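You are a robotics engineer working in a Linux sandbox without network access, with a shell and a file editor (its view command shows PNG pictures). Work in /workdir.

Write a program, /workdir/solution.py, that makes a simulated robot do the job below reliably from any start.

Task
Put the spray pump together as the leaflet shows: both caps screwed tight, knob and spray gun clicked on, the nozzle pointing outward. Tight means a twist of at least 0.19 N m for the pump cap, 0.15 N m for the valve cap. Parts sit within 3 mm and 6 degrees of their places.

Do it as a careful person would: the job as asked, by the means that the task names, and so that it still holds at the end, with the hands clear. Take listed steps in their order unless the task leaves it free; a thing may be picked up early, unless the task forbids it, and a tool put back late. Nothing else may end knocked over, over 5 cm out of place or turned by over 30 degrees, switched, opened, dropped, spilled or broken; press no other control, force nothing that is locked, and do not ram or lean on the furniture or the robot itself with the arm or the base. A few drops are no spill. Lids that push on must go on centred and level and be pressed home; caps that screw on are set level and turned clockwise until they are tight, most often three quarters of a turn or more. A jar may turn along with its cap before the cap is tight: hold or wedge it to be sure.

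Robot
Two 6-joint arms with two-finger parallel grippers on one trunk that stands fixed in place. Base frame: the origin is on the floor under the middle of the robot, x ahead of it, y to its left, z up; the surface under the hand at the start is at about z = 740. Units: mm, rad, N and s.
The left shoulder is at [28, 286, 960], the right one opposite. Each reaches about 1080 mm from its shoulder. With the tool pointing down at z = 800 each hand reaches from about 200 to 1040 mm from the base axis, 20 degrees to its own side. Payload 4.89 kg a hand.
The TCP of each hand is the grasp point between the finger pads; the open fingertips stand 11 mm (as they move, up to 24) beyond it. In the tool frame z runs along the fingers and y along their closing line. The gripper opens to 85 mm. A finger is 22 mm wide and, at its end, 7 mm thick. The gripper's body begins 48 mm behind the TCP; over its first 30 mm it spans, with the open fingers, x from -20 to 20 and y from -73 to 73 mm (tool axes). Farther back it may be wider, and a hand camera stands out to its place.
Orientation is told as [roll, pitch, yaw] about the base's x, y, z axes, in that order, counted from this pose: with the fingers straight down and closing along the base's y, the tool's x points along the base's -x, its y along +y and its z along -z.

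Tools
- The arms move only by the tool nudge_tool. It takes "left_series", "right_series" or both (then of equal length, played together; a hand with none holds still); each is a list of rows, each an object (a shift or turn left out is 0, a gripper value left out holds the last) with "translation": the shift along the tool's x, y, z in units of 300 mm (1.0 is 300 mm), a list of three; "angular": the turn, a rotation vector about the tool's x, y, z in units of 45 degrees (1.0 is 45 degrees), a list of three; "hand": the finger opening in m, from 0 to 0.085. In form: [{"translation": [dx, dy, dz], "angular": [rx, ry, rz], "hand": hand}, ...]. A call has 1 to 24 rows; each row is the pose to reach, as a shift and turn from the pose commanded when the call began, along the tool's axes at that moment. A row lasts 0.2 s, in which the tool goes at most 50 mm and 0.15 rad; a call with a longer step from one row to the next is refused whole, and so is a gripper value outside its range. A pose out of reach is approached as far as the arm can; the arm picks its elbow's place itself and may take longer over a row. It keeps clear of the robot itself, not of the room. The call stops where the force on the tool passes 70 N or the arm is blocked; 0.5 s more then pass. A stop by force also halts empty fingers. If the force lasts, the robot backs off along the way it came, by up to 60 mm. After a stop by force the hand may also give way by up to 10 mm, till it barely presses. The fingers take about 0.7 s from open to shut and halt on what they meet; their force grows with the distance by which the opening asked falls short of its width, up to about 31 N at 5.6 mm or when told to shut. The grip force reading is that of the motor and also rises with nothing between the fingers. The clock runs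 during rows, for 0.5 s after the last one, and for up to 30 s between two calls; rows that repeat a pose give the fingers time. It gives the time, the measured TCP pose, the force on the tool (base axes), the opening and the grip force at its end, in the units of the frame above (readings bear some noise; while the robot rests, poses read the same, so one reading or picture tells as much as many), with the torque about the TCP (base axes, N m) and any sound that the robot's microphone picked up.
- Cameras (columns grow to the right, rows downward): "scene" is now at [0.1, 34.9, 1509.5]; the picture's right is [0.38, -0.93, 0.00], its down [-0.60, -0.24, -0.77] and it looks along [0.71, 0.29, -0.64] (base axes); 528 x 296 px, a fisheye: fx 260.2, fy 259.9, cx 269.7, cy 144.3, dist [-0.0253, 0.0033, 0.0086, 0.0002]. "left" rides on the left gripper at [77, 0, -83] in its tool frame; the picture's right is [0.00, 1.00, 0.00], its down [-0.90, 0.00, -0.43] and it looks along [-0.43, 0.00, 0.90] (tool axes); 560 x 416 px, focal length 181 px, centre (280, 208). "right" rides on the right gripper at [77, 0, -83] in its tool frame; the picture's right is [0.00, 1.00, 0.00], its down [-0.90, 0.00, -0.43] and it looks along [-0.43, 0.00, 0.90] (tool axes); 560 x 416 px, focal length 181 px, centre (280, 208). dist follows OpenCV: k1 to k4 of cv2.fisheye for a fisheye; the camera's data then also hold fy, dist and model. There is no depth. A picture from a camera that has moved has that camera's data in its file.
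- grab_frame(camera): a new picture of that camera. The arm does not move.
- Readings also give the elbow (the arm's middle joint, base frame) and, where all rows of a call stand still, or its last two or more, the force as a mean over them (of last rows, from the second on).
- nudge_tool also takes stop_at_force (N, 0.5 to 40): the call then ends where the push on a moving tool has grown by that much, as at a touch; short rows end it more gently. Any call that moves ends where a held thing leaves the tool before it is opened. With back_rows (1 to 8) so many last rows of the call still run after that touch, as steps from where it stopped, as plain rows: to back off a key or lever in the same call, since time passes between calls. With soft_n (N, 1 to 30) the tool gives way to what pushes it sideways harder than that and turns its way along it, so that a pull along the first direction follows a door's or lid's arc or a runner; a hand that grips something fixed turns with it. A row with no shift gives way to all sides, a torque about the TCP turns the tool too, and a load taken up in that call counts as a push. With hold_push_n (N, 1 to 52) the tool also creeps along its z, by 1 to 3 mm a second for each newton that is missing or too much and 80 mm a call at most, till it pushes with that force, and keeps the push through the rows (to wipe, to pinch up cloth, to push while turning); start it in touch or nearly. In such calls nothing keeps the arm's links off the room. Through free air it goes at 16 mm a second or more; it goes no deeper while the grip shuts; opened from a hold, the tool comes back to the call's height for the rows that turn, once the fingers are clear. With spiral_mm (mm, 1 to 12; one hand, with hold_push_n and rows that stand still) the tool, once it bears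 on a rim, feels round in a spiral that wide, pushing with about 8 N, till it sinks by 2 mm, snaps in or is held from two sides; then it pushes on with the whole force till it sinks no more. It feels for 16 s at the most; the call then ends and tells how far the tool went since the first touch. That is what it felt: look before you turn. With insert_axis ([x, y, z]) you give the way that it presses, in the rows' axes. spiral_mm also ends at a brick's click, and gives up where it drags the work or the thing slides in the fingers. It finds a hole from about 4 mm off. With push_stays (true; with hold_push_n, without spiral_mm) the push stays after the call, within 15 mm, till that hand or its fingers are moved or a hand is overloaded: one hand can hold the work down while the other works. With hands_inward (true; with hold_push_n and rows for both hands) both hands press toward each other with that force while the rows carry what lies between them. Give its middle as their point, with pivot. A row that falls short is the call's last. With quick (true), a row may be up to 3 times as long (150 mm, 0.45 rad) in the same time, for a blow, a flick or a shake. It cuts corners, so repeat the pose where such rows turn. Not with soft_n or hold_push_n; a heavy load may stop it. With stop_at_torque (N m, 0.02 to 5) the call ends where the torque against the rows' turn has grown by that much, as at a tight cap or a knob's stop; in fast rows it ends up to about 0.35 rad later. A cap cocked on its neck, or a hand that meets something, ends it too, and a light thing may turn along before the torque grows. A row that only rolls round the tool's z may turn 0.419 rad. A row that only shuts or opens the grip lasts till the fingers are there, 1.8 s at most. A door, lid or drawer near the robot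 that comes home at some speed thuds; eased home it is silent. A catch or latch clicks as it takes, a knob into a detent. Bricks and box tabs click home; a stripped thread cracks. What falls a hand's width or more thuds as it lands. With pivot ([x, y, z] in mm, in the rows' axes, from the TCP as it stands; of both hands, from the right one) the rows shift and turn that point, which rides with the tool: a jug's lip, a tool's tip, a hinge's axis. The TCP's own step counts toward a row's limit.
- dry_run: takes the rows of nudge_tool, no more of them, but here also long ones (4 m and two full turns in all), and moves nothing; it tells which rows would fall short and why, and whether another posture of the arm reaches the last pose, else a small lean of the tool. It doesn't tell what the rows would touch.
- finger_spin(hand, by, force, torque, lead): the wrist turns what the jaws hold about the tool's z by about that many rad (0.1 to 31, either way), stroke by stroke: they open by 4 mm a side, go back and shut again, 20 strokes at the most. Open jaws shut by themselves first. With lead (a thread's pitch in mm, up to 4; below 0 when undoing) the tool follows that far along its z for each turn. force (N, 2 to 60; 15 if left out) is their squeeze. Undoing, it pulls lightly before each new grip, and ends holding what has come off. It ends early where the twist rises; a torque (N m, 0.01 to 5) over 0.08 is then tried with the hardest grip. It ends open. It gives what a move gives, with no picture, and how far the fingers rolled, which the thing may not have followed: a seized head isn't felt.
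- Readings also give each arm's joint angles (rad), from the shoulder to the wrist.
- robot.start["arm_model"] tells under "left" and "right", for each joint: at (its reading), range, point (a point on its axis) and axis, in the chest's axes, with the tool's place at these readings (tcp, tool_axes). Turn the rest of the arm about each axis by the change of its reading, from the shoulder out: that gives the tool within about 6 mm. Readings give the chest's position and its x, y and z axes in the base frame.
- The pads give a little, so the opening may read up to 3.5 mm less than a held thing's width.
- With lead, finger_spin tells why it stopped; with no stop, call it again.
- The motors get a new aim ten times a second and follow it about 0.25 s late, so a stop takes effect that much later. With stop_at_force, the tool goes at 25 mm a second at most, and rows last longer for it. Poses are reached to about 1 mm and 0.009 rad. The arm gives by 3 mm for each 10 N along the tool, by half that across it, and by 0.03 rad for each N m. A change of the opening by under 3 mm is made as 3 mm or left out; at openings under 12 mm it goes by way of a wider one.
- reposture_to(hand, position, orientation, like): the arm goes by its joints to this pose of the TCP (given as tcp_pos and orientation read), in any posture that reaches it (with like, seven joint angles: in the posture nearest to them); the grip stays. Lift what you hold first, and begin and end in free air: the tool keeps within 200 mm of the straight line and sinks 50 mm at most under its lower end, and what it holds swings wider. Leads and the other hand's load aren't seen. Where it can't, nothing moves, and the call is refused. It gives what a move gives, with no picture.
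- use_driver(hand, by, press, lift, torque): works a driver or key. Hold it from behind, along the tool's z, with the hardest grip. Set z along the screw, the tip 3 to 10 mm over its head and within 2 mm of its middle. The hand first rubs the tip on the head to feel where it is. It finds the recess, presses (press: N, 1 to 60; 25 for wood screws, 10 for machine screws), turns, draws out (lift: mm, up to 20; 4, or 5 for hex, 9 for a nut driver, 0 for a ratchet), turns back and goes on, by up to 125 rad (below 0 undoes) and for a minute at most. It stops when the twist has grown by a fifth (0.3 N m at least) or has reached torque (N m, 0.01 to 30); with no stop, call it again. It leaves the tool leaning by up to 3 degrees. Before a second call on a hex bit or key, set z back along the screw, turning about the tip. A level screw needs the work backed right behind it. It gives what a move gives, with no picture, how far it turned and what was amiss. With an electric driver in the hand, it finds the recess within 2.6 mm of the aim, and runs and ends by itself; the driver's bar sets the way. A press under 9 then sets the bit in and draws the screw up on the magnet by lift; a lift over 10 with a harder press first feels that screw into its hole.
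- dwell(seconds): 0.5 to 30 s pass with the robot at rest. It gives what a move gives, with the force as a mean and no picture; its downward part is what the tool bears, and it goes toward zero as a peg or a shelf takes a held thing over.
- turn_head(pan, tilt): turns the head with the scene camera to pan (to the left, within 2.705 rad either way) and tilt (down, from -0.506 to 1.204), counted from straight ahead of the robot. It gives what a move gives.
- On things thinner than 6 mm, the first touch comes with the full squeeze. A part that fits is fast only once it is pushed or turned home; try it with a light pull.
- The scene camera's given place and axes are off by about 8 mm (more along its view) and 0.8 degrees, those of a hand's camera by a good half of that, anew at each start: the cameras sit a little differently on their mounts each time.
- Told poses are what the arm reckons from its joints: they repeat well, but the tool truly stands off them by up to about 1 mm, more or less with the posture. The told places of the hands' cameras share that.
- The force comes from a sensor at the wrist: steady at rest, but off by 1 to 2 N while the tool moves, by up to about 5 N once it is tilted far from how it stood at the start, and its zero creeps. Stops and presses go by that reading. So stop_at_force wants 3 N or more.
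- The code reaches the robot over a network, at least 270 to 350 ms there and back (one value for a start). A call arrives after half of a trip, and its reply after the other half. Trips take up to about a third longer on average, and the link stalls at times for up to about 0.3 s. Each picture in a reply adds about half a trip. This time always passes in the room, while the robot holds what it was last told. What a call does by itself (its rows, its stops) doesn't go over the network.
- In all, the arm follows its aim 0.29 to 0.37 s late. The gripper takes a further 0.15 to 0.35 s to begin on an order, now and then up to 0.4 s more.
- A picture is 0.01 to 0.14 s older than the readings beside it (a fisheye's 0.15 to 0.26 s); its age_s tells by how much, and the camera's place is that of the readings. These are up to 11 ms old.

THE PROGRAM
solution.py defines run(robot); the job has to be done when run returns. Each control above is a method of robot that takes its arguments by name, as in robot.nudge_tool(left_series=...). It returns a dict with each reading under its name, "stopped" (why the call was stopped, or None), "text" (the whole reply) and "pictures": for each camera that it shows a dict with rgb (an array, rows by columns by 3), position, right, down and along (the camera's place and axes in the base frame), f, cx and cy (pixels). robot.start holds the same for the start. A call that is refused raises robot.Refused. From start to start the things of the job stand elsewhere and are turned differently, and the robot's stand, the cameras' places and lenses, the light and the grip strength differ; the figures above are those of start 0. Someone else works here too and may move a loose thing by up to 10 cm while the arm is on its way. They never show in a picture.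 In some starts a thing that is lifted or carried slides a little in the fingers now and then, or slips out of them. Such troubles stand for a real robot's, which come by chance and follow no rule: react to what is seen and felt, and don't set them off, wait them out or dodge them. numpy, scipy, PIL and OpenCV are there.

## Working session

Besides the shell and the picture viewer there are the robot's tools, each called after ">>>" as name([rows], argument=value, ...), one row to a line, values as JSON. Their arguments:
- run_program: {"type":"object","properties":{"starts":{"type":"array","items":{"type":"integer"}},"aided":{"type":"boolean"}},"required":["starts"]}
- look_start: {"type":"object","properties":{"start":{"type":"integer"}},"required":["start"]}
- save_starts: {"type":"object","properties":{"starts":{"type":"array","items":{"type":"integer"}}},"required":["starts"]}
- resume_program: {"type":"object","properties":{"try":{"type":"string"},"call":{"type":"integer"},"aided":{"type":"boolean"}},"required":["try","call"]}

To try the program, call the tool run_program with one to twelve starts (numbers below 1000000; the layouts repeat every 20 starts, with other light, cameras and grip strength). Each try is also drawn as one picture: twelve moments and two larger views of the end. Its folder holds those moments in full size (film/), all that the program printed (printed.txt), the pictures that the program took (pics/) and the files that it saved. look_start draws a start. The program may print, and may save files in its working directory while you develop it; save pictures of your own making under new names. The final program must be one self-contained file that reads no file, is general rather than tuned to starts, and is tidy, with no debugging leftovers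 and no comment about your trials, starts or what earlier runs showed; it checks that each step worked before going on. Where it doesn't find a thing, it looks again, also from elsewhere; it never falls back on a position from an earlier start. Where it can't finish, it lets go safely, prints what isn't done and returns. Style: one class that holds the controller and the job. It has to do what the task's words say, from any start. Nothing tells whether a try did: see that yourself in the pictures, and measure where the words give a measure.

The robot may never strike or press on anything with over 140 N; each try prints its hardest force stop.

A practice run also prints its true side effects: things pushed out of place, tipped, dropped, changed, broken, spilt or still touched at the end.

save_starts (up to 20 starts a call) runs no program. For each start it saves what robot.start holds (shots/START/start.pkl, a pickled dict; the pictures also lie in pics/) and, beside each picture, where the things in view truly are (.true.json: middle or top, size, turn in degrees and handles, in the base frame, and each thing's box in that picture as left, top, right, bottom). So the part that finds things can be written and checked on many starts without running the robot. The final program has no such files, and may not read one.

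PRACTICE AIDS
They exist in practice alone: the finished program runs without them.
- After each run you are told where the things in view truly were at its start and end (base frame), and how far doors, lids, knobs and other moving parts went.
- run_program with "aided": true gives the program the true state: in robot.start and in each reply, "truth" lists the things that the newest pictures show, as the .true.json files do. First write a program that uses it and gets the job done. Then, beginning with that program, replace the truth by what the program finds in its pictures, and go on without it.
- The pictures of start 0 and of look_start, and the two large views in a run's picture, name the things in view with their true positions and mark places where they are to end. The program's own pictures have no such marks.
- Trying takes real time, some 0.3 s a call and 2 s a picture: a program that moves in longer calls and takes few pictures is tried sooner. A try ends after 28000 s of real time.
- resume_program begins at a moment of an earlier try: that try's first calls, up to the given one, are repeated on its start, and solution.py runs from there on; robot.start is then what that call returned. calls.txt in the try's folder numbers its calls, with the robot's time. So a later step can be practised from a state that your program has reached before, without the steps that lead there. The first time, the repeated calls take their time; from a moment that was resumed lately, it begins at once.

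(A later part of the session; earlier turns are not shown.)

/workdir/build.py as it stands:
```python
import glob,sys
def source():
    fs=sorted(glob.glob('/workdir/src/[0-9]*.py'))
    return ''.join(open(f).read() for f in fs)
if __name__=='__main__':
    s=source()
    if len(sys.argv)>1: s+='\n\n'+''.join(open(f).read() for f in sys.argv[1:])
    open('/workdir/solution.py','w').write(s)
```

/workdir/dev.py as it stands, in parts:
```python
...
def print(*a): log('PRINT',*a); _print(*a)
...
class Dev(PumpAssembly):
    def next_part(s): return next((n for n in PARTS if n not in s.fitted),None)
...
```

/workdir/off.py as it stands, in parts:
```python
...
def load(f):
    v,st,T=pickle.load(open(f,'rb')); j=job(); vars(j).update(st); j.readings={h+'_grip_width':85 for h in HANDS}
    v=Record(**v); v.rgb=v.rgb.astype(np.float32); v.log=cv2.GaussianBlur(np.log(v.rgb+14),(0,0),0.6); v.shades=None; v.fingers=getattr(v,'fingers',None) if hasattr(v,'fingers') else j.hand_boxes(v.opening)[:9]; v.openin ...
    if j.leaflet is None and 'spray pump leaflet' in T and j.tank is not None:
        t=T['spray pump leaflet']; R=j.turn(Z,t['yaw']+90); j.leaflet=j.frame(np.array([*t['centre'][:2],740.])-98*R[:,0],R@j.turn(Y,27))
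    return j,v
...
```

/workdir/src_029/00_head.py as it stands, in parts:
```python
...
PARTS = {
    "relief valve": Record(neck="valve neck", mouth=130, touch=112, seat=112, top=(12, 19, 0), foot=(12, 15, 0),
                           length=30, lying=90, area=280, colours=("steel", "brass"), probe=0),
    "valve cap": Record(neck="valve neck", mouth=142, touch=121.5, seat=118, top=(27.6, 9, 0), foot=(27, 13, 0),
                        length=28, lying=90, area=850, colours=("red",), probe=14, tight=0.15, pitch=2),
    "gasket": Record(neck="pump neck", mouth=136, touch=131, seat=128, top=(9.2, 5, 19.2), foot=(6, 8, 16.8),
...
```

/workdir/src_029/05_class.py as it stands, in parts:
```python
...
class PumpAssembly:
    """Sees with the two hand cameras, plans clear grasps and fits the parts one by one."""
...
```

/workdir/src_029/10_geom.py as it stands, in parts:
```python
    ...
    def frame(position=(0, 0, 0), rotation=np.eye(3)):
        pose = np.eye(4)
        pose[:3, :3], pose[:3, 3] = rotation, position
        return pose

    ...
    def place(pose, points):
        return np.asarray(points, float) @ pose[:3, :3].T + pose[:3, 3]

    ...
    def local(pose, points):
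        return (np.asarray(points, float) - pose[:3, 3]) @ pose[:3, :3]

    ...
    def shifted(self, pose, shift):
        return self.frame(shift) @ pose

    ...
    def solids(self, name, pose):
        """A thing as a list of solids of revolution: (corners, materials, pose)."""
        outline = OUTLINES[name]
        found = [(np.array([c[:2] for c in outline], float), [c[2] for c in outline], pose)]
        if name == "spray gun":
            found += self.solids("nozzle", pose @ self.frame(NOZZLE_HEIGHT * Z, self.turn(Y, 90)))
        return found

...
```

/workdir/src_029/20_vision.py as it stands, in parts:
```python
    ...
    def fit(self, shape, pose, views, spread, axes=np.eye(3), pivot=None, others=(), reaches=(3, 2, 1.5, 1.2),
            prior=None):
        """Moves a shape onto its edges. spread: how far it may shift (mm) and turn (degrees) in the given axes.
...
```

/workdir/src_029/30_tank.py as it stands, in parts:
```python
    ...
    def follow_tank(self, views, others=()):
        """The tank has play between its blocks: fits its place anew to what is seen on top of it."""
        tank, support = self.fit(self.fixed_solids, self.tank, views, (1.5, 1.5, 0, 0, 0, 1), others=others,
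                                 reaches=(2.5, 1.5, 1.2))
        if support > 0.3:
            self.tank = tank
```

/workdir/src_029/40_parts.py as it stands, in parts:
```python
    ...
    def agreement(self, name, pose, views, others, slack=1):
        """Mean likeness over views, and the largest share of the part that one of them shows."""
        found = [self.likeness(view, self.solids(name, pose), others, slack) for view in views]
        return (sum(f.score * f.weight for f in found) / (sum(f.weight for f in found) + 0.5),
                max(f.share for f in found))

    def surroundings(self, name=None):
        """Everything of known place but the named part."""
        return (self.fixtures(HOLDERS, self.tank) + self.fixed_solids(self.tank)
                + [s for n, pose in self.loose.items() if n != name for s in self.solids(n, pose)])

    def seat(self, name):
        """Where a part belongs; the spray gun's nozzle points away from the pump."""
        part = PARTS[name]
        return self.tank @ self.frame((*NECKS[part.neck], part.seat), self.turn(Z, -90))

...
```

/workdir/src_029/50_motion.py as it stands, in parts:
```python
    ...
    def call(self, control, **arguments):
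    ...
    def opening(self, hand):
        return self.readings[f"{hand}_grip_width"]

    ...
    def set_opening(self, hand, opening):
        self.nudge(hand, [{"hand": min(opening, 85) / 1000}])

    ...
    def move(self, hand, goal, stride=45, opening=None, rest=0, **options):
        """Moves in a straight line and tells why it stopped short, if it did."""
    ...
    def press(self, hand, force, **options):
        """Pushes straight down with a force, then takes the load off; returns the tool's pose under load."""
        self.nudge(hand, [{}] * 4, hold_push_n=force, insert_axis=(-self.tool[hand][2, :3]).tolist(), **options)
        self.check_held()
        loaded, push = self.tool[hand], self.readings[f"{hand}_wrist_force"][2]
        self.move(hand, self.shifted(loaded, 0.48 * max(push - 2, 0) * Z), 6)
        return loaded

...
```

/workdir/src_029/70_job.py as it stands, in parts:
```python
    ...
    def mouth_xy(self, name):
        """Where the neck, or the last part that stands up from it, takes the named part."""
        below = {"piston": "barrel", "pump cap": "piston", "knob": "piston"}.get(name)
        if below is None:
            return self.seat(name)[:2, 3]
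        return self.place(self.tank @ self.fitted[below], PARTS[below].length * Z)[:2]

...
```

>>> resume_program(try="029_start244", call=149, aided=true)

```text
start 244: the program ran to its end; ended at 452 s after 14 calls; force stops 0; side effects: pump gasket is still touched; picture: runs/030_start244/film.png
truly, at the start (base frame, mm): neck gasket middle [546.0, 415.0, 758.0], turned -10.0 degrees; pump barrel middle [351.0, 347.0, 806.0], turned 99.0 degrees; pump piston middle [545.0, 360.0, 819.0], turned -90.0 degrees; suction tube middle [545.0, -130.0, 820.0], turned -90.0 degrees; relief valve middle [377.0, -160.0, 767.0], turned 122.0 degrees; pump cap middle [382.0, 437.0, 772.0], turned -10.0 degrees; pump knob middle [384.0, -218.0, 769.0], turned 95.0 degrees; spray gun middle [447.0, -269.0, 764.0], turned -105.0 degrees; valve cap middle [617.0, -241.0, 766.0], turned -73.0 degrees; pump tank middle [485.0, 70.0, 820.0], turned -90.0 degrees; spray pump board middle [465.0, 70.0, 776.0], turned -90.0 degrees; spray pump leaflet middle [798.0, 142.0, 873.0], turned -95.0 degrees
truly, at the end (base frame, mm): neck gasket middle [483.0, 63.0, 911.0], turned -83.0 degrees; pump barrel middle [351.0, 347.0, 806.0], turned 99.0 degrees; pump piston middle [545.0, 360.0, 819.0], turned -90.0 degrees; suction tube middle [545.0, -130.0, 820.0], turned -90.0 degrees; pump cap middle [382.0, 437.0, 772.0], turned -10.0 degrees; pump knob middle [384.0, -218.0, 769.0], turned 95.0 degrees; spray gun middle [447.0, -269.0, 764.0], turned -105.0 degrees; valve cap middle [483.0, 135.0, 884.0], turned -58.0 degrees; pump tank middle [484.0, 69.0, 820.0], turned -89.0 degrees; spray pump board middle [465.0, 70.0, 776.0], turned -90.0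 degrees; spray pump leaflet middle [798.0, 142.0, 873.0], turned -95.0 degrees; tile scrubber board middle [432.0, 70.0, 522.0], turned -90.0 degrees
start [495.6  86.9 910. ] w 9.2 F [-1.24, 0.05, -0.75] gasket [487.0, 70.0, 886.0] 1 [880.0, 893.0] in tool [ -0.7 -19.3  23.7] tank [486.0, 70.0, 820.0] -90.0
open [496.6  87.6 911. ] w 24.4 F [-1.24, 2.95, 0.9] gasket [485.0, 66.0, 888.0] 1 [881.0, 894.0] in tool [ -0.4 -24.9  22.5] tank [485.0, 68.0, 822.0] -89.0
up4 [496.5  87.3 913.8] w 24.4 F [-0.86, 1.74, -2.01] gasket [485.0, 66.0, 890.0] 2 [884.0, 897.0] in tool [ -0.4 -24.6  23.3] tank [485.0, 68.0, 821.0] -89.0
up10 [496.5  86.7 920. ] w 24.4 F [-1.22, 0.32, -0.38] gasket [484.0, 63.0, 896.0] 1 [890.0, 903.0] in tool [ -0.7 -27.2  23.5] tank [484.0, 69.0, 820.0] -89.0
up25 [496.3  86.6 935.2] w 24.4 F [-1.06, -0.16, 0.02] gasket [483.0, 63.0, 911.0] 1 [905.0, 918.0] in tool [  0.  -27.5  23.7] tank [484.0, 69.0, 820.0] -89.0
```

```bash
cd /workdir && cat > dr3.py <<'EOF'
def run(robot):
    j=PumpAssembly.__new__(PumpAssembly); j.robot=robot; j.readings={}; j.held=None; j.clicked=False; j.knocks=0; j.scenery=lambda:None
    np.set_printoptions(precision=1,suppress=True); h='left'
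    def show(tag):
        r=j.call('dwell',seconds=0.5); g=robot.grab_frame(camera=h); T={t['name']:t for t in g['truth']}; t=T['neck gasket']
        print(tag,j.tool[h][:3,3],'w',j.opening(h),'F',r[h+'_mean force'],'gasket',t['centre'],t['tilt'],t['foot_top_z'],'in tool',j.local(j.tool[h],t['centre']),'tank',T['pump tank']['centre'],T['pump tank']['yaw'])
    show('start'); T0=j.tool[h]
    j.press(h,10); show('pressed')
    j.set_opening(h,j.opening(h)+15); show('open')
    j.press(h,10); show('pressed')
    j.move(h,j.shifted(j.tool[h],25*Z),12); show('up25')
EOF
python3 build.py dr3.py
```

```text
(no output)
```

>>> resume_program(try="029_start244", call=149, aided=true)

```text
start 244: the program ran to its end; ended at 456 s after 16 calls; force stops 0; side effects: none; picture: runs/031_start244/film.png
truly, at the start (base frame, mm): neck gasket middle [546.0, 415.0, 758.0], turned -10.0 degrees; pump barrel middle [351.0, 347.0, 806.0], turned 99.0 degrees; pump piston middle [545.0, 360.0, 819.0], turned -90.0 degrees; suction tube middle [545.0, -130.0, 820.0], turned -90.0 degrees; relief valve middle [377.0, -160.0, 767.0], turned 122.0 degrees; pump cap middle [382.0, 437.0, 772.0], turned -10.0 degrees; pump knob middle [384.0, -218.0, 769.0], turned 95.0 degrees; spray gun middle [447.0, -269.0, 764.0], turned -105.0 degrees; valve cap middle [617.0, -241.0, 766.0], turned -73.0 degrees; pump tank middle [485.0, 70.0, 820.0], turned -90.0 degrees; spray pump board middle [465.0, 70.0, 776.0], turned -90.0 degrees; spray pump leaflet middle [798.0, 142.0, 873.0], turned -95.0 degrees
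truly, at the end (base frame, mm): neck gasket middle [486.0, 68.0, 886.0], turned -84.0 degrees; pump barrel middle [351.0, 347.0, 806.0], turned 99.0 degrees; pump piston middle [545.0, 360.0, 819.0], turned -90.0 degrees; suction tube middle [545.0, -130.0, 820.0], turned -90.0 degrees; pump cap middle [382.0, 437.0, 772.0], turned -10.0 degrees; pump knob middle [384.0, -218.0, 769.0], turned 95.0 degrees; spray gun middle [447.0, -269.0, 764.0], turned -105.0 degrees; valve cap middle [484.0, 134.0, 884.0], turned -58.0 degrees; pump tank middle [485.0, 68.0, 820.0], turned -89.0 degrees; spray pump board middle [465.0, 70.0, 776.0], turned -90.0 degrees; spray pump leaflet middle [798.0, 142.0, 873.0], turned -95.0 degrees; tile scrubber board middle [432.0, 70.0, 522.0], turned -90.0 degrees
start [495.6  86.9 910. ] w 9.2 F [-1.24, 0.05, -0.75] gasket [487.0, 70.0, 886.0] 1 [880.0, 893.0] in tool [ -0.7 -19.3  23.7] tank [486.0, 70.0, 820.0] -90.0
pressed [496.   86.7 910. ] w 9.2 F [-1.7, 0.31, 1.87] gasket [487.0, 70.0, 886.0] 1 [880.0, 893.0] in tool [ -0.3 -19.4  23.7] tank [486.0, 69.0, 820.0] -90.0
open [496.   87.3 909.5] w 24.4 F [-1.04, 3.54, 2.6] gasket [485.0, 67.0, 887.0] 1 [880.0, 894.0] in tool [ -0.4 -23.6  21.9] tank [485.0, 68.0, 821.0] -89.0
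pressed [496.3  87.  906.7] w 24.4 F [-1.33, -0.14, 0.42] gasket [486.0, 68.0, 886.0] 0 [880.0, 892.0] in tool [ -0.4 -22.1  20.2] tank [485.0, 68.0, 820.0] -89.0
up25 [496.6  86.9 931.9] w 24.4 F [-1.04, 0.26, -0.67] gasket [486.0, 68.0, 886.0] 0 [880.0, 892.0] in tool [ -0.1 -22.8  45.4] tank [485.0, 68.0, 820.0] -89.0
```

```bash
cd /workdir && python3 - <<'EOF'
import glob,re
for f in sorted(glob.glob('runs/01[69]_*/log.txt')+glob.glob('runs/02[3459]_*/log.txt')):
    L=open(f).read().split('\n'); cur=''
    for i,l in enumerate(L):
        if 'INSTALL' in l: cur=l.split('INSTALL')[1]
        if 'spiral_mm' in l:
            print(f[5:17],cur,[re.sub(r' +',' ',re.sub(r'F \[.*','',x.split('s] ')[-1]))[-46:] for x in L[i-2:i+2]])
EOF
cat > t30.py <<'EOF'
from off import *
from multiprocessing import Pool
import collections
def one(d):
    fs=sorted(glob.glob(d+'/*_inspect.pkl')); out=[]
    for a,b in zip(fs[::2],fs[1::2]):
        (_,u),(j,v)=load(a),load(b); views=[u,v]; n=j.next_part(); part=PARTS[n]
        pose=j.frame((*j.mouth_xy(n),j.seat(n)[2,3]),j.seat(n)[:3,:3]); j.follow_tank(views,j.solids(n,pose)); others=j.surroundings(n)
        start=j.frame((*j.mouth_xy(n),pose[2,3]),pose[:3,:3])
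        found,s=j.fit(lambda p:j.solids(n,p),start,views,(0.8,0.8,0.3,0.7,0.7,8),pivot=j.place(start,part.length*Z),others=others)
        out.append((n,round(j.agreement(n,found,views,others)[0],2),round(s,2),d[5:]))
    return out
if __name__=='__main__':
    R=collections.defaultdict(list)
    for o in Pool(2).map(one,sorted(glob.glob('runs/019_*')+glob.glob('runs/02[3459]_*'))):
        for n,*r in o: R[n].append(tuple(r))
    for n in R: print(n,len(R[n]),[(float(a),b,c) for a,b,c in sorted(R[n])[:4]])
EOF
python3 t30.py
```

```text
016_start21/  relief valve [' feel True foot [ 0.2 66. 128.3] ', 'ol went since the first touch: [1.1, 5.0, 0.5]', " press 9 {'spiral_mm': 3} [ 1. 71.1 112.8] ", ' feel True foot [ 1. 70.9 112.6] ']
016_start22/  knob ['es; the commanded pose is now the measured one', ' went since the first touch: [2.0, 2.4, -12.2]', " press 9 {'spiral_mm': 3} [ 3.3 2.4 170.8] ", ' feel True foot [ 3.7 2.3 170.8] ']
016_start22/  suction tube [' feel True foot [ 0.1 -66.9 22.1] ', 'l went since the first touch: [0.2, -3.1, 0.1]', " press 9 {'spiral_mm': 3} [ 1.2 -68.8 14.2] ", ' feel True foot [ 0.5 -68.6 14.1] ']
016_start24/  suction tube [' feel True foot [ 0. -66.8 22.8] ', 'l went since the first touch: [-1.5, 0.5, 0.0]', " press 9 {'spiral_mm': 3} [ -0.3 -67.7 14.6] ", ' feel True foot [ -0.4 -66.8 14.8] ']
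016_start24/  spray gun [' feel True foot [ 0.6 -65.1 130.8] ', ' went since the first touch: [-0.9, 0.4, -0.1]', " press 9 {'spiral_mm': 3} [ -0.2 -65.9 117.2] ", ' feel True foot [ -0.5 -65.2 117.6] ']
016_start29/  valve cap [' feel True foot [ -0.1 66.4 127.2] ', ' went since the first touch: [-0.7, 0.1, -0.6]', " press 9 {'spiral_mm': 3} [ -0.3 66. 120.3] ", ' feel True foot [ -0.3 65.8 120.2] ']
016_start29/  barrel [' tank d [0.9 0.5] err [0.2 1. ] yaw -2.0', ' feel True foot [ -0.3 -0.3 136.4] ', " press 9 {'spiral_mm': 3} [-0.3 -0.5 56.5] ", ' feel True foot [-1.1 -0.5 43.7] ']
016_start29/  suction tube [' feel True foot [ 0. -65.6 22.1] ', 'went since the first touch: [-1.2, -1.5, -0.3]', " press 9 {'spiral_mm': 3} [ -1. -66.7 13.4] ", ' feel True foot [ -0.8 -67.2 13.4] ']
019_start100  knob ['es; the commanded pose is now the measured one', 'went since the first touch: [1.2, -1.6, -12.6]', " press 9 {'spiral_mm': 3} [ 0.7 -1.5 169.7] ", ' feel True foot [ 0.8 -1.5 169.8] ']
019_start100  suction tube [' feel True foot [ 0.6 -66.3 25.5] ', 'went since the first touch: [-0.5, -1.6, -0.1]', " press 9 {'spiral_mm': 3} [ 0.8 -68.4 17. ] ", ' feel True foot [ 0.6 -68.2 16.9] ']
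019_start100  suction tube [' feel True foot [ 0.6 -68.2 16.9] ', 'went since the first touch: [-1.0, -1.0, -0.1]', " press 9 {'spiral_mm': 3} [ -0.5 -69.7 16.7] ", ' touch [ 0.5 0.4 11.3] ']
019_start100  spray gun ['es; the commanded pose is now the measured one', 'went since the first touch: [0.8, -1.9, -18.4]', " press 9 {'spiral_mm': 3} [ 1. -68.9 115.8] ", ' feel True foot [ 0.8 -69. 115.8] ']
019_start101  gasket [' feel True foot [ 0.7 0. 133.9] ', 'l went since the first touch: [0.7, 0.4, -4.4]', " press 9 {'spiral_mm': 3} [ 0.2 0.1 127.6] ", ' feel False foot [ 0.4 0.3 127.6] ']
019_start101  pump cap [' feel True foot [ 1.7 -0.4 135.2] ', 'l went since the first touch: [0.3, -0.7, 0.5]', " press 9 {'spiral_mm': 3} [ 2.4 -0.8 123.7] ", ' feel True foot [ 2.5 -1.1 123.7] ']
019_start101  suction tube [' feel True foot [ 0.5 -66.3 23.3] ', ' went since the first touch: [-2.3, -3.0, 0.3]', " press 9 {'spiral_mm': 3} [ -0.6 -68.9 15.5] ", ' feel True foot [ -1. -69. 15.6] ']
019_start101  spray gun ['es; the commanded pose is now the measured one', 'ent since the first touch: [-1.0, -3.1, -18.6]', " press 9 {'spiral_mm': 3} [ -0.7 -70.7 117.4] ", ' feel True foot [ -0.7 -70.7 117.4] ']
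019_start102  barrel [' tank d [ 1.3 -1.9] err yaw -1.9', ' feel True foot [ -0.1 0.4 136.6] ', " press 9 {'spiral_mm': 3} [ 0.7 -0.1 56.6] ", ' feel True foot [ 0.8 0. 44.3] ']
019_start102  suction tube [' feel True foot [ -0.5 -66.3 22.1] ', ' went since the first touch: [-3.0, -1.0, 0.4]', " press 9 {'spiral_mm': 3} [ -2.8 -66.7 14.8] ", ' feel True foot [ -4.4 -66. 15.5] ']
019_start103  relief valve [' feel True foot [ 0.3 66.2 114.6] ', 'went since the first touch: [-1.1, -1.2, -0.3]', " press 9 {'spiral_mm': 3} [ -0.3 65.2 114.4] ", ' touch [ 0.3 0.3 11.6] ']
019_start104  relief valve [' feel True foot [ 0.2 66.3 129.4] ', ' went since the first touch: [-1.2, 0.4, -0.2]', " press 9 {'spiral_mm': 3} [ -0.5 66.5 113.2] ", ' feel True foot [ -1.7 66.4 113.5] ']
019_start104  gasket [' feel True foot [ -0.1 0.1 134.8] ', 'went since the first touch: [-0.4, -0.5, -5.1]', " press 9 {'spiral_mm': 3} [ -0.2 0. 129.3] ", ' feel True foot [ 0.1 -0.4 129.4] ']
019_start104  pump cap [' feel True foot [ 2.1 -0.8 138.3] ', 'l went since the first touch: [0.6, 0.2, -0.3]', " press 9 {'spiral_mm': 3} [ 2.2 -0.5 122.6] ", ' feel True foot [ 2.2 -0.2 122.6] ']
019_start104  knob [' feel True foot [ 1.2 -0.5 180.6] ', 'ol went since the first touch: [1.4, 0.6, 0.2]', " press 9 {'spiral_mm': 3} [ 2.3 0.6 170. ] ", ' feel True foot [ 2.4 0.2 170.4] ']
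019_start106  pump cap [' feel True foot [ 1.9 0.3 137.8] ', ' went since the first touch: [-0.9, -1.1, 0.1]', " press 9 {'spiral_mm': 3} [ 0.9 -0.8 122. ] ", ' feel True foot [ 0.1 -0.8 121.7] ']
019_start106  suction tube ['es; the commanded pose is now the measured one', ' went since the first touch: [-4.5, -4.4, 1.1]', " press 9 {'spiral_mm': 3} [ -2.3 -68.8 15.2] ", ' feel True foot [ -0.6 -68.8 14.7] ']
019_start107  valve cap [' feel True foot [ -0.1 65.7 127.3] ', 'ol went since the first touch: [1.2, 1.4, 0.2]', " press 9 {'spiral_mm': 3} [ 1.8 67.2 121.5] ", ' feel True foot [ 1.4 66.6 121.5] ']
019_start107  gasket ['es; the commanded pose is now the measured one', ' went since the first touch: [-0.5, 0.9, -6.5]', " press 9 {'spiral_mm': 3} [ -0.4 1. 130.1] ", ' feel True foot [ -0.4 1.1 130.1] ']
019_start108  pump cap [' feel True foot [ 1.1 -0. 133.5] ', 'ol went since the first touch: [0.1, 0.3, 0.2]', " press 9 {'spiral_mm': 3} [ 1.6 0.7 122.6] ", ' feel True foot [ 0.8 0.1 122.8] ']
019_start108  spray gun [' feel True foot [ -0.8 -65.8 130.5] ', 'l went since the first touch: [-0.9, 0.5, 0.1]', " press 9 {'spiral_mm': 3} [ -1.1 -66.1 118. ] ", ' feel True foot [ -1.1 -65.7 118.4] ']
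019_start109  pump cap ['es; the commanded pose is now the measured one', ' went since the first touch: [1.7, 0.1, -16.1]', " press 9 {'spiral_mm': 3} [ 1.6 -0.1 121.1] ", ' feel True foot [ 1.6 -0.1 121.1] ']
019_start110  suction tube [' feel True foot [ 0.3 -66.1 22.6] ', ' went since the first touch: [-2.2, -1.9, 0.2]', " press 9 {'spiral_mm': 3} [ -1.7 -67.3 14.6] ", ' feel True foot [ -2.8 -66.3 15.1] ']
019_start111  suction tube [' feel True foot [ -0. -66.2 21.8] ', ' went since the first touch: [-3.8, -2.7, 0.6]', " press 9 {'spiral_mm': 3} [ -2.9 -68.7 14.4] ", ' feel True foot [ -4.6 -67.7 15.1] ']
023_start112  valve cap [' feel True foot [ 0.2 66.4 127.9] ', 'went since the first touch: [-0.8, -0.9, -0.1]', " press 9 {'spiral_mm': 3} [ -0.5 65.7 121.4] ", ' feel True foot [ -1.5 65.1 121.4] ']
023_start113  barrel [' feel True foot [ 0.4 -0.1 130.5] ', 'went since the first touch: [2.3, -0.1, -80.5]', " press 9 {'spiral_mm': 3} [-6.5 2.1 50.4] ", ' feel True foot [-6.2 2.6 43.3] ']
023_start113  pump cap [' feel True foot [ 1.7 -1. 137.3] ', 'ol went since the first touch: [2.5, 3.1, 0.4]', " press 9 {'spiral_mm': 3} [ 3.4 2.5 122.4] ", ' feel True foot [ 3.8 2.5 122.7] ']
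023_start113  spray gun [' feel True foot [ 0.4 -66. 129.7] ', ' went since the first touch: [0.5, -1.4, -1.0]', " press 9 {'spiral_mm': 3} [ 0.3 -67.5 116.4] ", ' feel True foot [ -0.1 -67.3 116.5] ']
023_start114  suction tube ['es; the commanded pose is now the measured one', 'went since the first touch: [-0.6, -0.1, -8.8]', " press 9 {'spiral_mm': 3} [ 1.3 -65.1 14. ] ", ' feel True foot [ 1.4 -65.1 14. ] ']
023_start115  suction tube ['es; the commanded pose is now the measured one', ' went since the first touch: [-1.3, -4.8, 0.5]', " press 9 {'spiral_mm': 3} [ -0.1 -68.5 14.9] ", ' feel True foot [ 1.1 -67.7 14.7] ']
023_start115  spray gun [' feel True foot [ -0.6 -65.9 128.5] ', 'ol went since the first touch: [2.1, 0.4, 0.0]', " press 9 {'spiral_mm': 3} [ 2.3 -66.2 117. ] ", ' feel True foot [ 2.2 -66.4 117.1] ']
023_start116  suction tube [' feel True foot [ 0.3 -66.3 22.2] ', ' went since the first touch: [-3.3, -0.8, 0.2]', " press 9 {'spiral_mm': 3} [ -1.5 -68.1 14.2] ", ' feel True foot [ -1.4 -67.6 14.3] ']
023_start116  spray gun ['es; the commanded pose is now the measured one', 'went since the first touch: [-0.6, 0.5, -12.9]', " press 9 {'spiral_mm': 3} [ 0.4 -67.4 120. ] ", ' feel True foot [ 0.5 -67.4 120. ] ']
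023_start117  pump cap [' feel True foot [ 0.8 0.9 133.4] ', 'l went since the first touch: [-1.2, 1.7, 1.1]', " press 9 {'spiral_mm': 3} [ -0.8 1.8 122.7] ", ' feel True foot [ -0.6 2.4 123.1] ']
023_start117  suction tube [' feel True foot [ -0.4 -66.1 21.3] ', 'went since the first touch: [-1.4, -0.9, -0.3]', " press 9 {'spiral_mm': 3} [ -0.3 -67.5 13.7] ", ' feel True foot [ -0.4 -67.3 13.8] ']
023_start118  gasket [' feel True foot [ 0.2 -0.4 133.9] ', ' went since the first touch: [-1.3, 0.0, -1.2]', " press 9 {'spiral_mm': 3} [ 0.2 -0.7 127.6] ", ' feel False foot [ 0.2 -0.6 127.7] ']
023_start119  relief valve [' feel True foot [ 0. 65.9 114.6] ', ' went since the first touch: [-0.5, 1.7, -0.3]', " press 9 {'spiral_mm': 3} [ -0. 67.7 114.5] ", ' touch [-0.2 -0.3 11.5] ']
023_start119  valve cap [' feel True foot [ 0.2 66.1 127.9] ', 'l went since the first touch: [1.1, 1.6, -0.1]', " press 9 {'spiral_mm': 3} [ 0.9 67.9 121.5] ", ' feel True foot [ 0.8 67.9 121.5] ']
023_start119  barrel [' feel True foot [ 0.2 -0.3 137.4] ', 'ent since the first touch: [-0.6, -0.2, -79.7]', " press 9 {'spiral_mm': 3} [-1.8 -0.3 57.5] ", ' feel True foot [-1.7 -0.3 44.3] ']
023_start119  piston [' feel True foot [-0.6 0. 51.4] ', 'l went since the first touch: [2.5, 0.2, -0.7]', " press 9 {'spiral_mm': 3} [ 2.3 -0.3 50.3] ", ' touch [ 0. -0.4 12.6] ']
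023_start119  suction tube [' feel True foot [ 0.5 -65.5 22.1] ', 'l went since the first touch: [-1.2, 0.8, 0.0]', " press 9 {'spiral_mm': 3} [ 0. -65.7 14.2] ", ' feel True foot [ -1.1 -65.8 14.1] ']
023_start123  pump cap [' feel True foot [ 1. -1.8 139.5] ', 'ol went since the first touch: [1.3, 0.5, 0.1]', " press 9 {'spiral_mm': 3} [ 2.8 -0.4 124.6] ", ' feel True foot [ 2.9 -0.6 124.6] ']
023_start127  relief valve [' feel True foot [ 0.4 65.9 131. ] ', ' went since the first touch: [-1.4, 1.4, -0.2]', " press 9 {'spiral_mm': 3} [ -1. 67.3 113.8] ", ' feel True foot [ -0.9 67.1 113.8] ']
023_start127  gasket [' feel True foot [ 0.5 -0.8 133.6] ', 'ol went since the first touch: [1.0, 1.6, 0.0]', " press 9 {'spiral_mm': 3} [ 2. 2. 127.7] ", ' feel False foot [ 1.5 1.2 127.7] ']
023_start127  suction tube [' feel True foot [ 0.1 -65.9 21.9] ', ' went since the first touch: [-2.5, -3.1, 0.3]', " press 9 {'spiral_mm': 3} [ -1.1 -68.1 14.6] ", ' feel True foot [ -1.5 -68.9 14.8] ']
023_start127  spray gun [' feel True foot [ -0.3 -65.9 129.9] ', ' went since the first touch: [-1.7, -0.2, 0.3]', " press 9 {'spiral_mm': 3} [ -0.8 -66.3 117.9] ", ' feel True foot [ -1.5 -65.9 118. ] ']
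023_start138  spray gun [' feel True foot [ 0.2 -67.2 129.8] ', ' went since the first touch: [-3.4, -0.9, 0.6]', " press 9 {'spiral_mm': 3} [ -2.3 -68. 118.6] ", ' feel True foot [ -2.1 -67.8 118.5] ']
023_start139  barrel [' feel True foot [ -0.4 0.3 131. ] ', 'went since the first touch: [0.6, -0.1, -80.0]', " press 9 {'spiral_mm': 3} [-3.9 2.5 51.1] ", ' feel True foot [-4.6 2.6 43.6] ']
023_start139  knob [' feel True foot [ -0.5 0.8 182.6] ', 'ol went since the first touch: [2.0, 1.4, 0.0]', " press 9 {'spiral_mm': 3} [ 2. 1.2 169.9] ", ' feel True foot [ 1.9 1.1 170.2] ']
023_start139  spray gun [' feel True foot [ -0.1 -65.4 129.1] ', ' went since the first touch: [-2.0, -0.1, 0.3]', " press 9 {'spiral_mm': 3} [ -1.5 -65.9 116.9] ", ' feel True foot [ -2.9 -66.2 116.9] ']
024_start200  valve cap [' feel True foot [ 0.4 65.9 129.1] ', 'l went since the first touch: [0.9, 1.3, -0.3]', " press 9 {'spiral_mm': 3} [ 2.2 67.7 121.9] ", ' feel True foot [ 2.2 67.7 122. ] ']
024_start202  knob [' feel True foot [ 0.5 -0.7 178.2] ', 'l went since the first touch: [-1.7, 0.1, 0.2]', " press 9 {'spiral_mm': 3} [ -0.2 -0.7 166.7] ", ' feel False foot [ -1. -0.4 166.8] ']
024_start202  suction tube [' feel True foot [ 0.4 -66.8 22.5] ', ' went since the first touch: [-1.5, -0.1, 0.0]', " press 9 {'spiral_mm': 3} [ -0.4 -67.5 14.4] ", ' feel True foot [ -2.3 -67.6 14.4] ']
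024_start202  spray gun [' feel True foot [ -0.1 -65.7 129.5] ', 'l went since the first touch: [-1.6, 0.0, 0.2]', " press 9 {'spiral_mm': 3} [ -1.3 -66. 117.3] ", ' feel True foot [ -1.6 -65.8 117.5] ']
024_start203  pump cap ['es; the commanded pose is now the measured one', 'ent since the first touch: [-1.1, -0.1, -11.7]', " press 9 {'spiral_mm': 3} [ 0.7 -0.3 121.4] ", ' feel True foot [ 0.6 -0.3 121.3] ']
024_start205  suction tube [' feel True foot [ 0.3 -66. 21.8] ', ' went since the first touch: [-1.8, -3.0, 0.0]', " press 9 {'spiral_mm': 3} [ -1.3 -68.8 14.3] ", ' feel True foot [ -1.4 -68.6 14.5] ']
024_start205  spray gun [' feel True foot [ 0.5 -66.6 129.4] ', 'l went since the first touch: [0.9, 1.0, -0.1]', " press 9 {'spiral_mm': 3} [ 0.8 -65.5 117.1] ", ' feel True foot [ 0.7 -65.3 117.2] ']
024_start207  gasket [' feel True foot [ 0.2 0.2 134.1] ', 'went since the first touch: [-0.4, -0.7, -1.0]', " press 9 {'spiral_mm': 3} [ 1.6 -0.2 128.2] ", ' feel True foot [ 1.1 -0.4 128.5] ']
024_start207  piston [' feel True foot [ 0.6 -0.2 51. ] ', ' went since the first touch: [0.9, -2.0, -0.4]', " press 9 {'spiral_mm': 3} [ 2.6 -1.3 50.4] ", ' touch [ 0.4 0.1 13.2] ']
024_start209  valve cap [' feel True foot [ 0.6 66.9 128.6] ', ' went since the first touch: [0.0, -0.5, -0.3]', " press 9 {'spiral_mm': 3} [ 0.3 66.5 121.3] ", ' feel True foot [ 0.1 65.5 121.3] ']
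024_start209  pump cap [' feel True foot [ 1. 0.1 132.8] ', 'l went since the first touch: [1.0, 0.2, -0.3]', " press 9 {'spiral_mm': 3} [ 1.9 -0. 121.4] ", ' feel True foot [ 2.6 0.6 121.6] ']
024_start209  suction tube [' feel True foot [ 1.3 -66.9 21.2] ', 'went since the first touch: [-1.2, -3.5, -0.1]', " press 9 {'spiral_mm': 3} [ 0.1 -69.2 13.8] ", ' feel True foot [ -0.2 -68.9 14. ] ']
024_start212  suction tube [' feel True foot [ -0.1 -67. 21.3] ', 'went since the first touch: [-1.3, -1.4, -0.1]', " press 9 {'spiral_mm': 3} [ -0.8 -67.9 13.6] ", ' feel True foot [ -1.1 -68.9 13.5] ']
024_start214  gasket ['es; the commanded pose is now the measured one', 'l went since the first touch: [0.0, 1.5, -6.1]', " press 9 {'spiral_mm': 3} [ 0.1 1.6 129. ] ", ' feel True foot [ 0.1 1.6 129. ] ']
024_start214  barrel [' tank d [0.6 0.1] err [ 0.2 -0.3] yaw -1.3', ' feel True foot [ 0.4 -0.3 136.7] ', " press 9 {'spiral_mm': 3} [-0.1 0. 56.8] ", ' feel True foot [-0.6 0.3 48. ] ']
024_start214  barrel [' feel True foot [-0.6 0.3 48. ] ', 'l went since the first touch: [2.1, 0.9, -0.6]', " press 9 {'spiral_mm': 3} [ 0.8 0.8 47.3] ", ' touch [ 0.7 -0. 11.8] ']
024_start214  pump cap ['es; the commanded pose is now the measured one', 'went since the first touch: [-1.2, 1.2, -11.3]', " press 9 {'spiral_mm': 3} [ 0.5 0.8 122. ] ", ' feel True foot [ 0.3 0.9 122. ] ']
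024_start214  suction tube [' feel True foot [ -0.1 -66.1 21.6] ', 'l went since the first touch: [-1.0, 0.3, 0.2]', " press 9 {'spiral_mm': 3} [ -0.2 -66.6 14.1] ", ' feel True foot [ -1. -66.3 14.3] ']
024_start214  spray gun [' feel True foot [ -0.5 -66.6 130.2] ', 'went since the first touch: [-1.5, -0.5, -0.1]', " press 9 {'spiral_mm': 3} [ -1.5 -67.2 117.5] ", ' feel True foot [ -1.8 -66.8 117.9] ']
024_start216  pump cap [' feel True foot [ 0.3 -0.7 133.2] ', 'l went since the first touch: [1.1, 2.6, -0.3]', " press 9 {'spiral_mm': 3} [ 1.5 2. 121.4] ", ' feel True foot [ 1.5 1.9 121.4] ']
024_start218  barrel [' tank d [-0. 0.7] err [-1.5 -0.1] yaw -1.0', ' feel True foot [ 0.5 -0.7 136.4] ', " press 9 {'spiral_mm': 3} [-0.7 -0.2 56.9] ", ' feel True foot [-0.4 -0.5 43.7] ']
024_start219  valve cap [' feel True foot [ 0.3 65.7 128.1] ', ' went since the first touch: [-0.3, 1.0, -0.1]', " press 9 {'spiral_mm': 3} [ 0.6 66.7 121.8] ", ' feel True foot [ 0.4 67.4 121.8] ']
024_start219  suction tube [' feel True foot [ -0.4 -65.4 21.1] ', ' went since the first touch: [-0.3, -1.0, 0.0]', " press 9 {'spiral_mm': 3} [ 0.4 -66.8 13.9] ", ' feel True foot [ -0.3 -66.7 13.9] ']
024_start219  spray gun [' feel True foot [ 0.5 -65.8 129.7] ', 'l went since the first touch: [-1.0, 1.1, 0.1]', " press 9 {'spiral_mm': 3} [ -0.3 -65.1 117.3] ", ' feel True foot [ -0.5 -64.8 117.5] ']
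025_start200  barrel [' feel True foot [ 0.1 -0.3 137.8] ', ' went since the first touch: [1.6, 0.0, -79.9]', " press 9 {'spiral_mm': 3} [ 0.1 3.8 58.1] ", ' feel True foot [ 0.1 3.4 45.4] ']
025_start200  suction tube [' feel True foot [ -0.8 -65.4 22.5] ', 'went since the first touch: [-0.4, -1.2, -0.1]', " press 9 {'spiral_mm': 3} [ 0.7 -65.8 14.4] ", ' feel True foot [ -0.3 -65.8 14.5] ']
025_start200  spray gun [' feel True foot [ 0.4 -66.5 131.1] ', 'l went since the first touch: [-0.3, 1.1, 0.0]', " press 9 {'spiral_mm': 3} [ -0.2 -64.5 118.2] ", ' feel True foot [ -0.4 -64.5 118.4] ']
025_start207  pump cap [' feel True foot [ -0.3 0.4 134.2] ', 'l went since the first touch: [1.2, 2.5, -0.2]', " press 9 {'spiral_mm': 3} [ 1.4 2.4 122.8] ", ' feel True foot [ 1.4 2.5 122.8] ']
025_start207  spray gun [' feel True foot [ -0.7 -65.8 130.4] ', 'ol went since the first touch: [0.6, 0.9, 0.1]', " press 9 {'spiral_mm': 3} [ 0.1 -65.4 118.7] ", ' feel True foot [ 0.8 -64.7 118.8] ']
025_start226  valve cap [' feel True foot [ -0.7 66.7 128.3] ', 'l went since the first touch: [0.9, 3.0, -0.2]', " press 9 {'spiral_mm': 3} [ 0.4 70.3 121.3] ", ' feel True foot [ 0.3 70.2 121.3] ']
025_start226  barrel [' feel True foot [ 0.5 -0.6 131.8] ', ' went since the first touch: [0.6, 1.3, -80.4]', " press 9 {'spiral_mm': 3} [-3.2 1.4 51.4] ", ' feel True foot [-2.6 1.2 44.4] ']
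025_start226  suction tube [' feel True foot [ -0.5 -65.8 133.5] ', ' went since the first touch: [0.0, -2.0, -1.6]', " press 9 {'spiral_mm': 3} [ -0.1 -67.7 131.7] ", ' feel True foot [ -1.4 -68.6 132.1] ']
025_start226  suction tube [' feel True foot [ -1.4 -68.6 132.1] ', 'went since the first touch: [-0.5, -3.2, -1.5]', " press 9 {'spiral_mm': 3} [ -0.9 -70.9 130.2] ", ' feel True foot [ -0.4 -70.7 130.3] ']
025_start226  suction tube [' feel True foot [ -0.4 -70.7 130.3] ', ' went since the first touch: [0.1, -2.9, -0.2]', " press 9 {'spiral_mm': 3} [ -0.2 -73.9 130. ] ", '.7 0.5 0.2] 0.4 err [ 0.8 0.7 -1.4] tilt 0.4/0']
025_start226  suction tube ['es; the commanded pose is now the measured one', 'l went since the first touch: [1.5, 0.2, -8.8]', " press 9 {'spiral_mm': 4} [ 2.2 -65. 11.7] ", ' feel True foot [ 2.2 -64.9 11.7] ']
025_start228  gasket [' feel True foot [ -0.1 -0.3 136.4] ', ' went since the first touch: [2.5, -0.4, -4.7]', " press 9 {'spiral_mm': 3} [ 2.6 -0.2 131.8] ", ' feel True foot [ 1.9 -0.6 132. ] ']
025_start228  barrel [' tank d [-0.3 0.2] err [-0.7 -1.4] yaw -0.1', ' feel True foot [ 0.8 0.4 136.8] ', " press 9 {'spiral_mm': 3} [-0.3 0.3 57.3] ", ' feel True foot [-0.3 -0.1 43.8] ']
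025_start228  pump cap [' feel True foot [ -0. -1. 133.7] ', 'l went since the first touch: [0.9, 1.4, -1.5]', " press 9 {'spiral_mm': 3} [ 1.6 0.6 122.7] ", ' feel True foot [ 1.7 0.7 122.7] ']
025_start228  knob [' feel True foot [ 0.5 -0.4 180.2] ', 'l went since the first touch: [-0.5, 1.5, 0.0]', " press 9 {'spiral_mm': 3} [ 0.1 1.1 169.7] ", ' feel True foot [ 0.2 1.3 170.1] ']
025_start228  spray gun [' feel True foot [ -0.1 -65.8 131. ] ', 'l went since the first touch: [0.1, 1.4, -0.1]', " press 9 {'spiral_mm': 3} [ 0.2 -64.6 117.6] ", ' feel True foot [ 0.1 -64.3 117.8] ']
025_start230  barrel [' tank d [-0.2 0.3] err [-0.9 0.8] yaw -1.5', ' feel True foot [ -0.2 0.2 136.7] ', " press 9 {'spiral_mm': 3} [-0. -0.1 56.6] ", ' feel True foot [-0.5 0.4 43.5] ']
025_start231  suction tube [' feel True foot [ -0.7 -66.5 131.9] ', 'went since the first touch: [-0.1, -3.1, -1.7]', " press 9 {'spiral_mm': 3} [ -0.2 -68.9 130.5] ", '0.4 0.5 -1.4] 0.3 err [1.8 0.8 0.4] tilt 0.5/2']
025_start231  suction tube [' feel True foot [ 0. -65.8 22. ] ', 'ol went since the first touch: [0.5, 0.0, 0.1]', " press 9 {'spiral_mm': 4} [ 0.9 -65.6 14.1] ", ' feel True foot [ -0.3 -65.8 14. ] ']
025_start233  suction tube [' feel True foot [ 0.5 -66.2 21.9] ', ' went since the first touch: [0.6, -0.9, -0.2]', " press 9 {'spiral_mm': 3} [ 0.9 -66.7 13.7] ", ' feel True foot [ 0.6 -66.6 13.7] ']
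025_start237  gasket [' feel True foot [ 0.6 -0.3 137.5] ', 'l went since the first touch: [1.0, 0.5, -2.5]', " press 9 {'spiral_mm': 3} [ 0.7 -0.9 132.4] ", ' feel True foot [ 1. -0.8 132.6] ']
025_start237  barrel [' tank d [-1.2 -1.1] err [-0.8 -2. ] yaw -0.4', ' feel True foot [ 0.1 0.3 136.2] ', " press 9 {'spiral_mm': 3} [ 0.5 -0.1 56.3] ", ' feel True foot [ 0.6 -0.2 43.4] ']
025_start237  knob [' feel True foot [ 1.2 -0.2 181.8] ', 'ol went since the first touch: [0.5, 1.6, 0.1]', " press 9 {'spiral_mm': 3} [ 2.2 1.2 171.1] ", ' feel True foot [ 2.2 1. 171.4] ']
029_start224  spray gun ['es; the commanded pose is now the measured one', 'went since the first touch: [3.1, -1.9, -18.5]', " press 9 {'spiral_mm': 3} [ 3.2 -67.2 117.8] ", ' feel True foot [ 3.3 -67.2 117.8] ']
029_start226  spray gun ['es; the commanded pose is now the measured one', 'went since the first touch: [2.9, -0.9, -18.5]', " press 9 {'spiral_mm': 3} [ 3.1 -66.6 117.3] ", ' feel True foot [ 3.2 -66.7 117.3] ']
029_start230  relief valve [' feel True foot [ 0.1 65.9 127.5] ', 'ol went since the first touch: [2.6, 1.1, 0.2]', " press 9 {'spiral_mm': 3} [ 2.8 67.1 110.3] ", ' feel True foot [ 2.8 66.8 110.1] ']
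029_start230  knob [' feel True foot [ 1.8 0.2 181.6] ', 'l went since the first touch: [-1.6, 0.5, 0.0]', " press 9 {'spiral_mm': 3} [ 0.1 0.7 170.5] ", ' feel True foot [ 0. 0.7 170.9] ']
029_start230  suction tube [' feel True foot [ 1.5 -64.9 22.1] ', ' went since the first touch: [-0.6, -3.8, 0.0]', " press 9 {'spiral_mm': 3} [ 0.9 -68.2 13.7] ", ' feel True foot [ 1. -68.2 13.9] ']
029_start230  spray gun [' feel True foot [ 0.2 -66.2 129.9] ', 'l went since the first touch: [-1.1, 0.4, 0.0]', " press 9 {'spiral_mm': 3} [ -0.9 -66.2 117.9] ", ' feel True foot [ -1.4 -65.8 118.2] ']
029_start231  relief valve [' feel True foot [ -0.2 66. 128.5] ', ' went since the first touch: [0.7, -1.2, -0.4]', " press 9 {'spiral_mm': 3} [ 1. 64.8 112.1] ", ' feel True foot [ -1.1 64.3 112.1] ']
029_start243  spray gun [' feel True foot [ -0.1 -65.9 129.6] ', 'l went since the first touch: [-0.1, 0.9, 0.0]', " press 9 {'spiral_mm': 3} [ 0.4 -65.1 117.1] ", ' feel True foot [ 0.2 -64.1 117.3] ']
029_start244  valve cap [' feel True foot [ 0.4 66.4 126.9] ', 'ol went since the first touch: [1.2, 3.5, 0.4]', " press 9 {'spiral_mm': 3} [ 1.8 68.9 121.7] ", ' feel True foot [ 1.8 68.7 121.7] ']
029_start244  gasket [' feel True foot [ 0.2 0.5 133.7] ', 'l went since the first touch: [1.6, 1.6, -0.5]', " press 9 {'spiral_mm': 3} [ 2.4 2.4 128.4] ", ' feel True foot [ 2.1 1.9 128.3] ']
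029_start250  relief valve [' feel True foot [ 0.6 65.6 129.4] ', 'l went since the first touch: [3.1, -0.9, 0.2]', " press 9 {'spiral_mm': 3} [ 4.3 65.3 113.6] ", ' feel True foot [ 3.6 64.8 113.5] ']
029_start250  valve cap [' feel True foot [ -0.1 66.1 128. ] ', 'went since the first touch: [-0.8, -0.2, -0.2]', " press 9 {'spiral_mm': 3} [ -1.1 66.4 121.4] ", ' feel True foot [ -1. 66.4 121.4] ']
029_start250  spray gun [' feel True foot [ 0. -66. 130.5] ', 'l went since the first touch: [-0.8, 1.6, 0.1]', " press 9 {'spiral_mm': 3} [ -0.9 -65. 117.3] ", ' feel True foot [ -0.8 -64.7 117.8] ']
029_start258  spray gun ['es; the commanded pose is now the measured one', ' went since the first touch: [1.3, 0.0, -12.9]', " press 9 {'spiral_mm': 3} [ 2.4 -65.9 116.7] ", ' feel True foot [ 2.4 -66. 116.7] ']
relief valve 53 [(0.4, 0.5, '024_start207'), (0.4, 0.61, '029_start224'), (0.44, 0.57, '029_start230'), (0.44, 0.61, '025_start230')]
valve cap 53 [(0.58, 0.73, '025_start237'), (0.6, 0.75, '025_start235'), (0.61, 0.87, '023_start123'), (0.63, 0.91, '025_start233')]
gasket 53 [(-0.0, 0.31, '029_start244'), (0.79, 0.66, '025_start237'), (0.8, 0.61, '024_start212'), (0.81, 0.75, '024_start201')]
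barrel 52 [(0.76, 0.74, '019_start107'), (0.77, 0.83, '024_start202'), (0.78, 0.83, '025_start228'), (0.8, 0.8, '023_start114')]
piston 52 [(0.59, 0.66, '019_start108'), (0.63, 0.73, '025_start235'), (0.64, 0.85, '024_start218'), (0.65, 0.68, '024_start201')]
pump cap 52 [(0.87, 0.81, '019_start107'), (0.9, 0.89, '024_start207'), (0.91, 0.73, '023_start139'), (0.91, 0.82, '024_start201')]
knob 52 [(0.89, 0.68, '025_start233'), (0.89, 0.75, '024_start219'), (0.91, 0.6, '023_start127'), (0.92, 0.46, '024_start201')]
suction tube 51 [(0.69, 0.42, '019_start100'), (0.69, 0.65, '029_start230'), (0.7, 0.39, '025_start226'), (0.7, 0.5, '023_start117')]
spray gun 57 [(0.52, 0.68, '024_start207'), (0.53, 0.68, '024_start207'), (0.53, 0.69, '024_start207'), (0.54, 0.67, '024_start207')]
```

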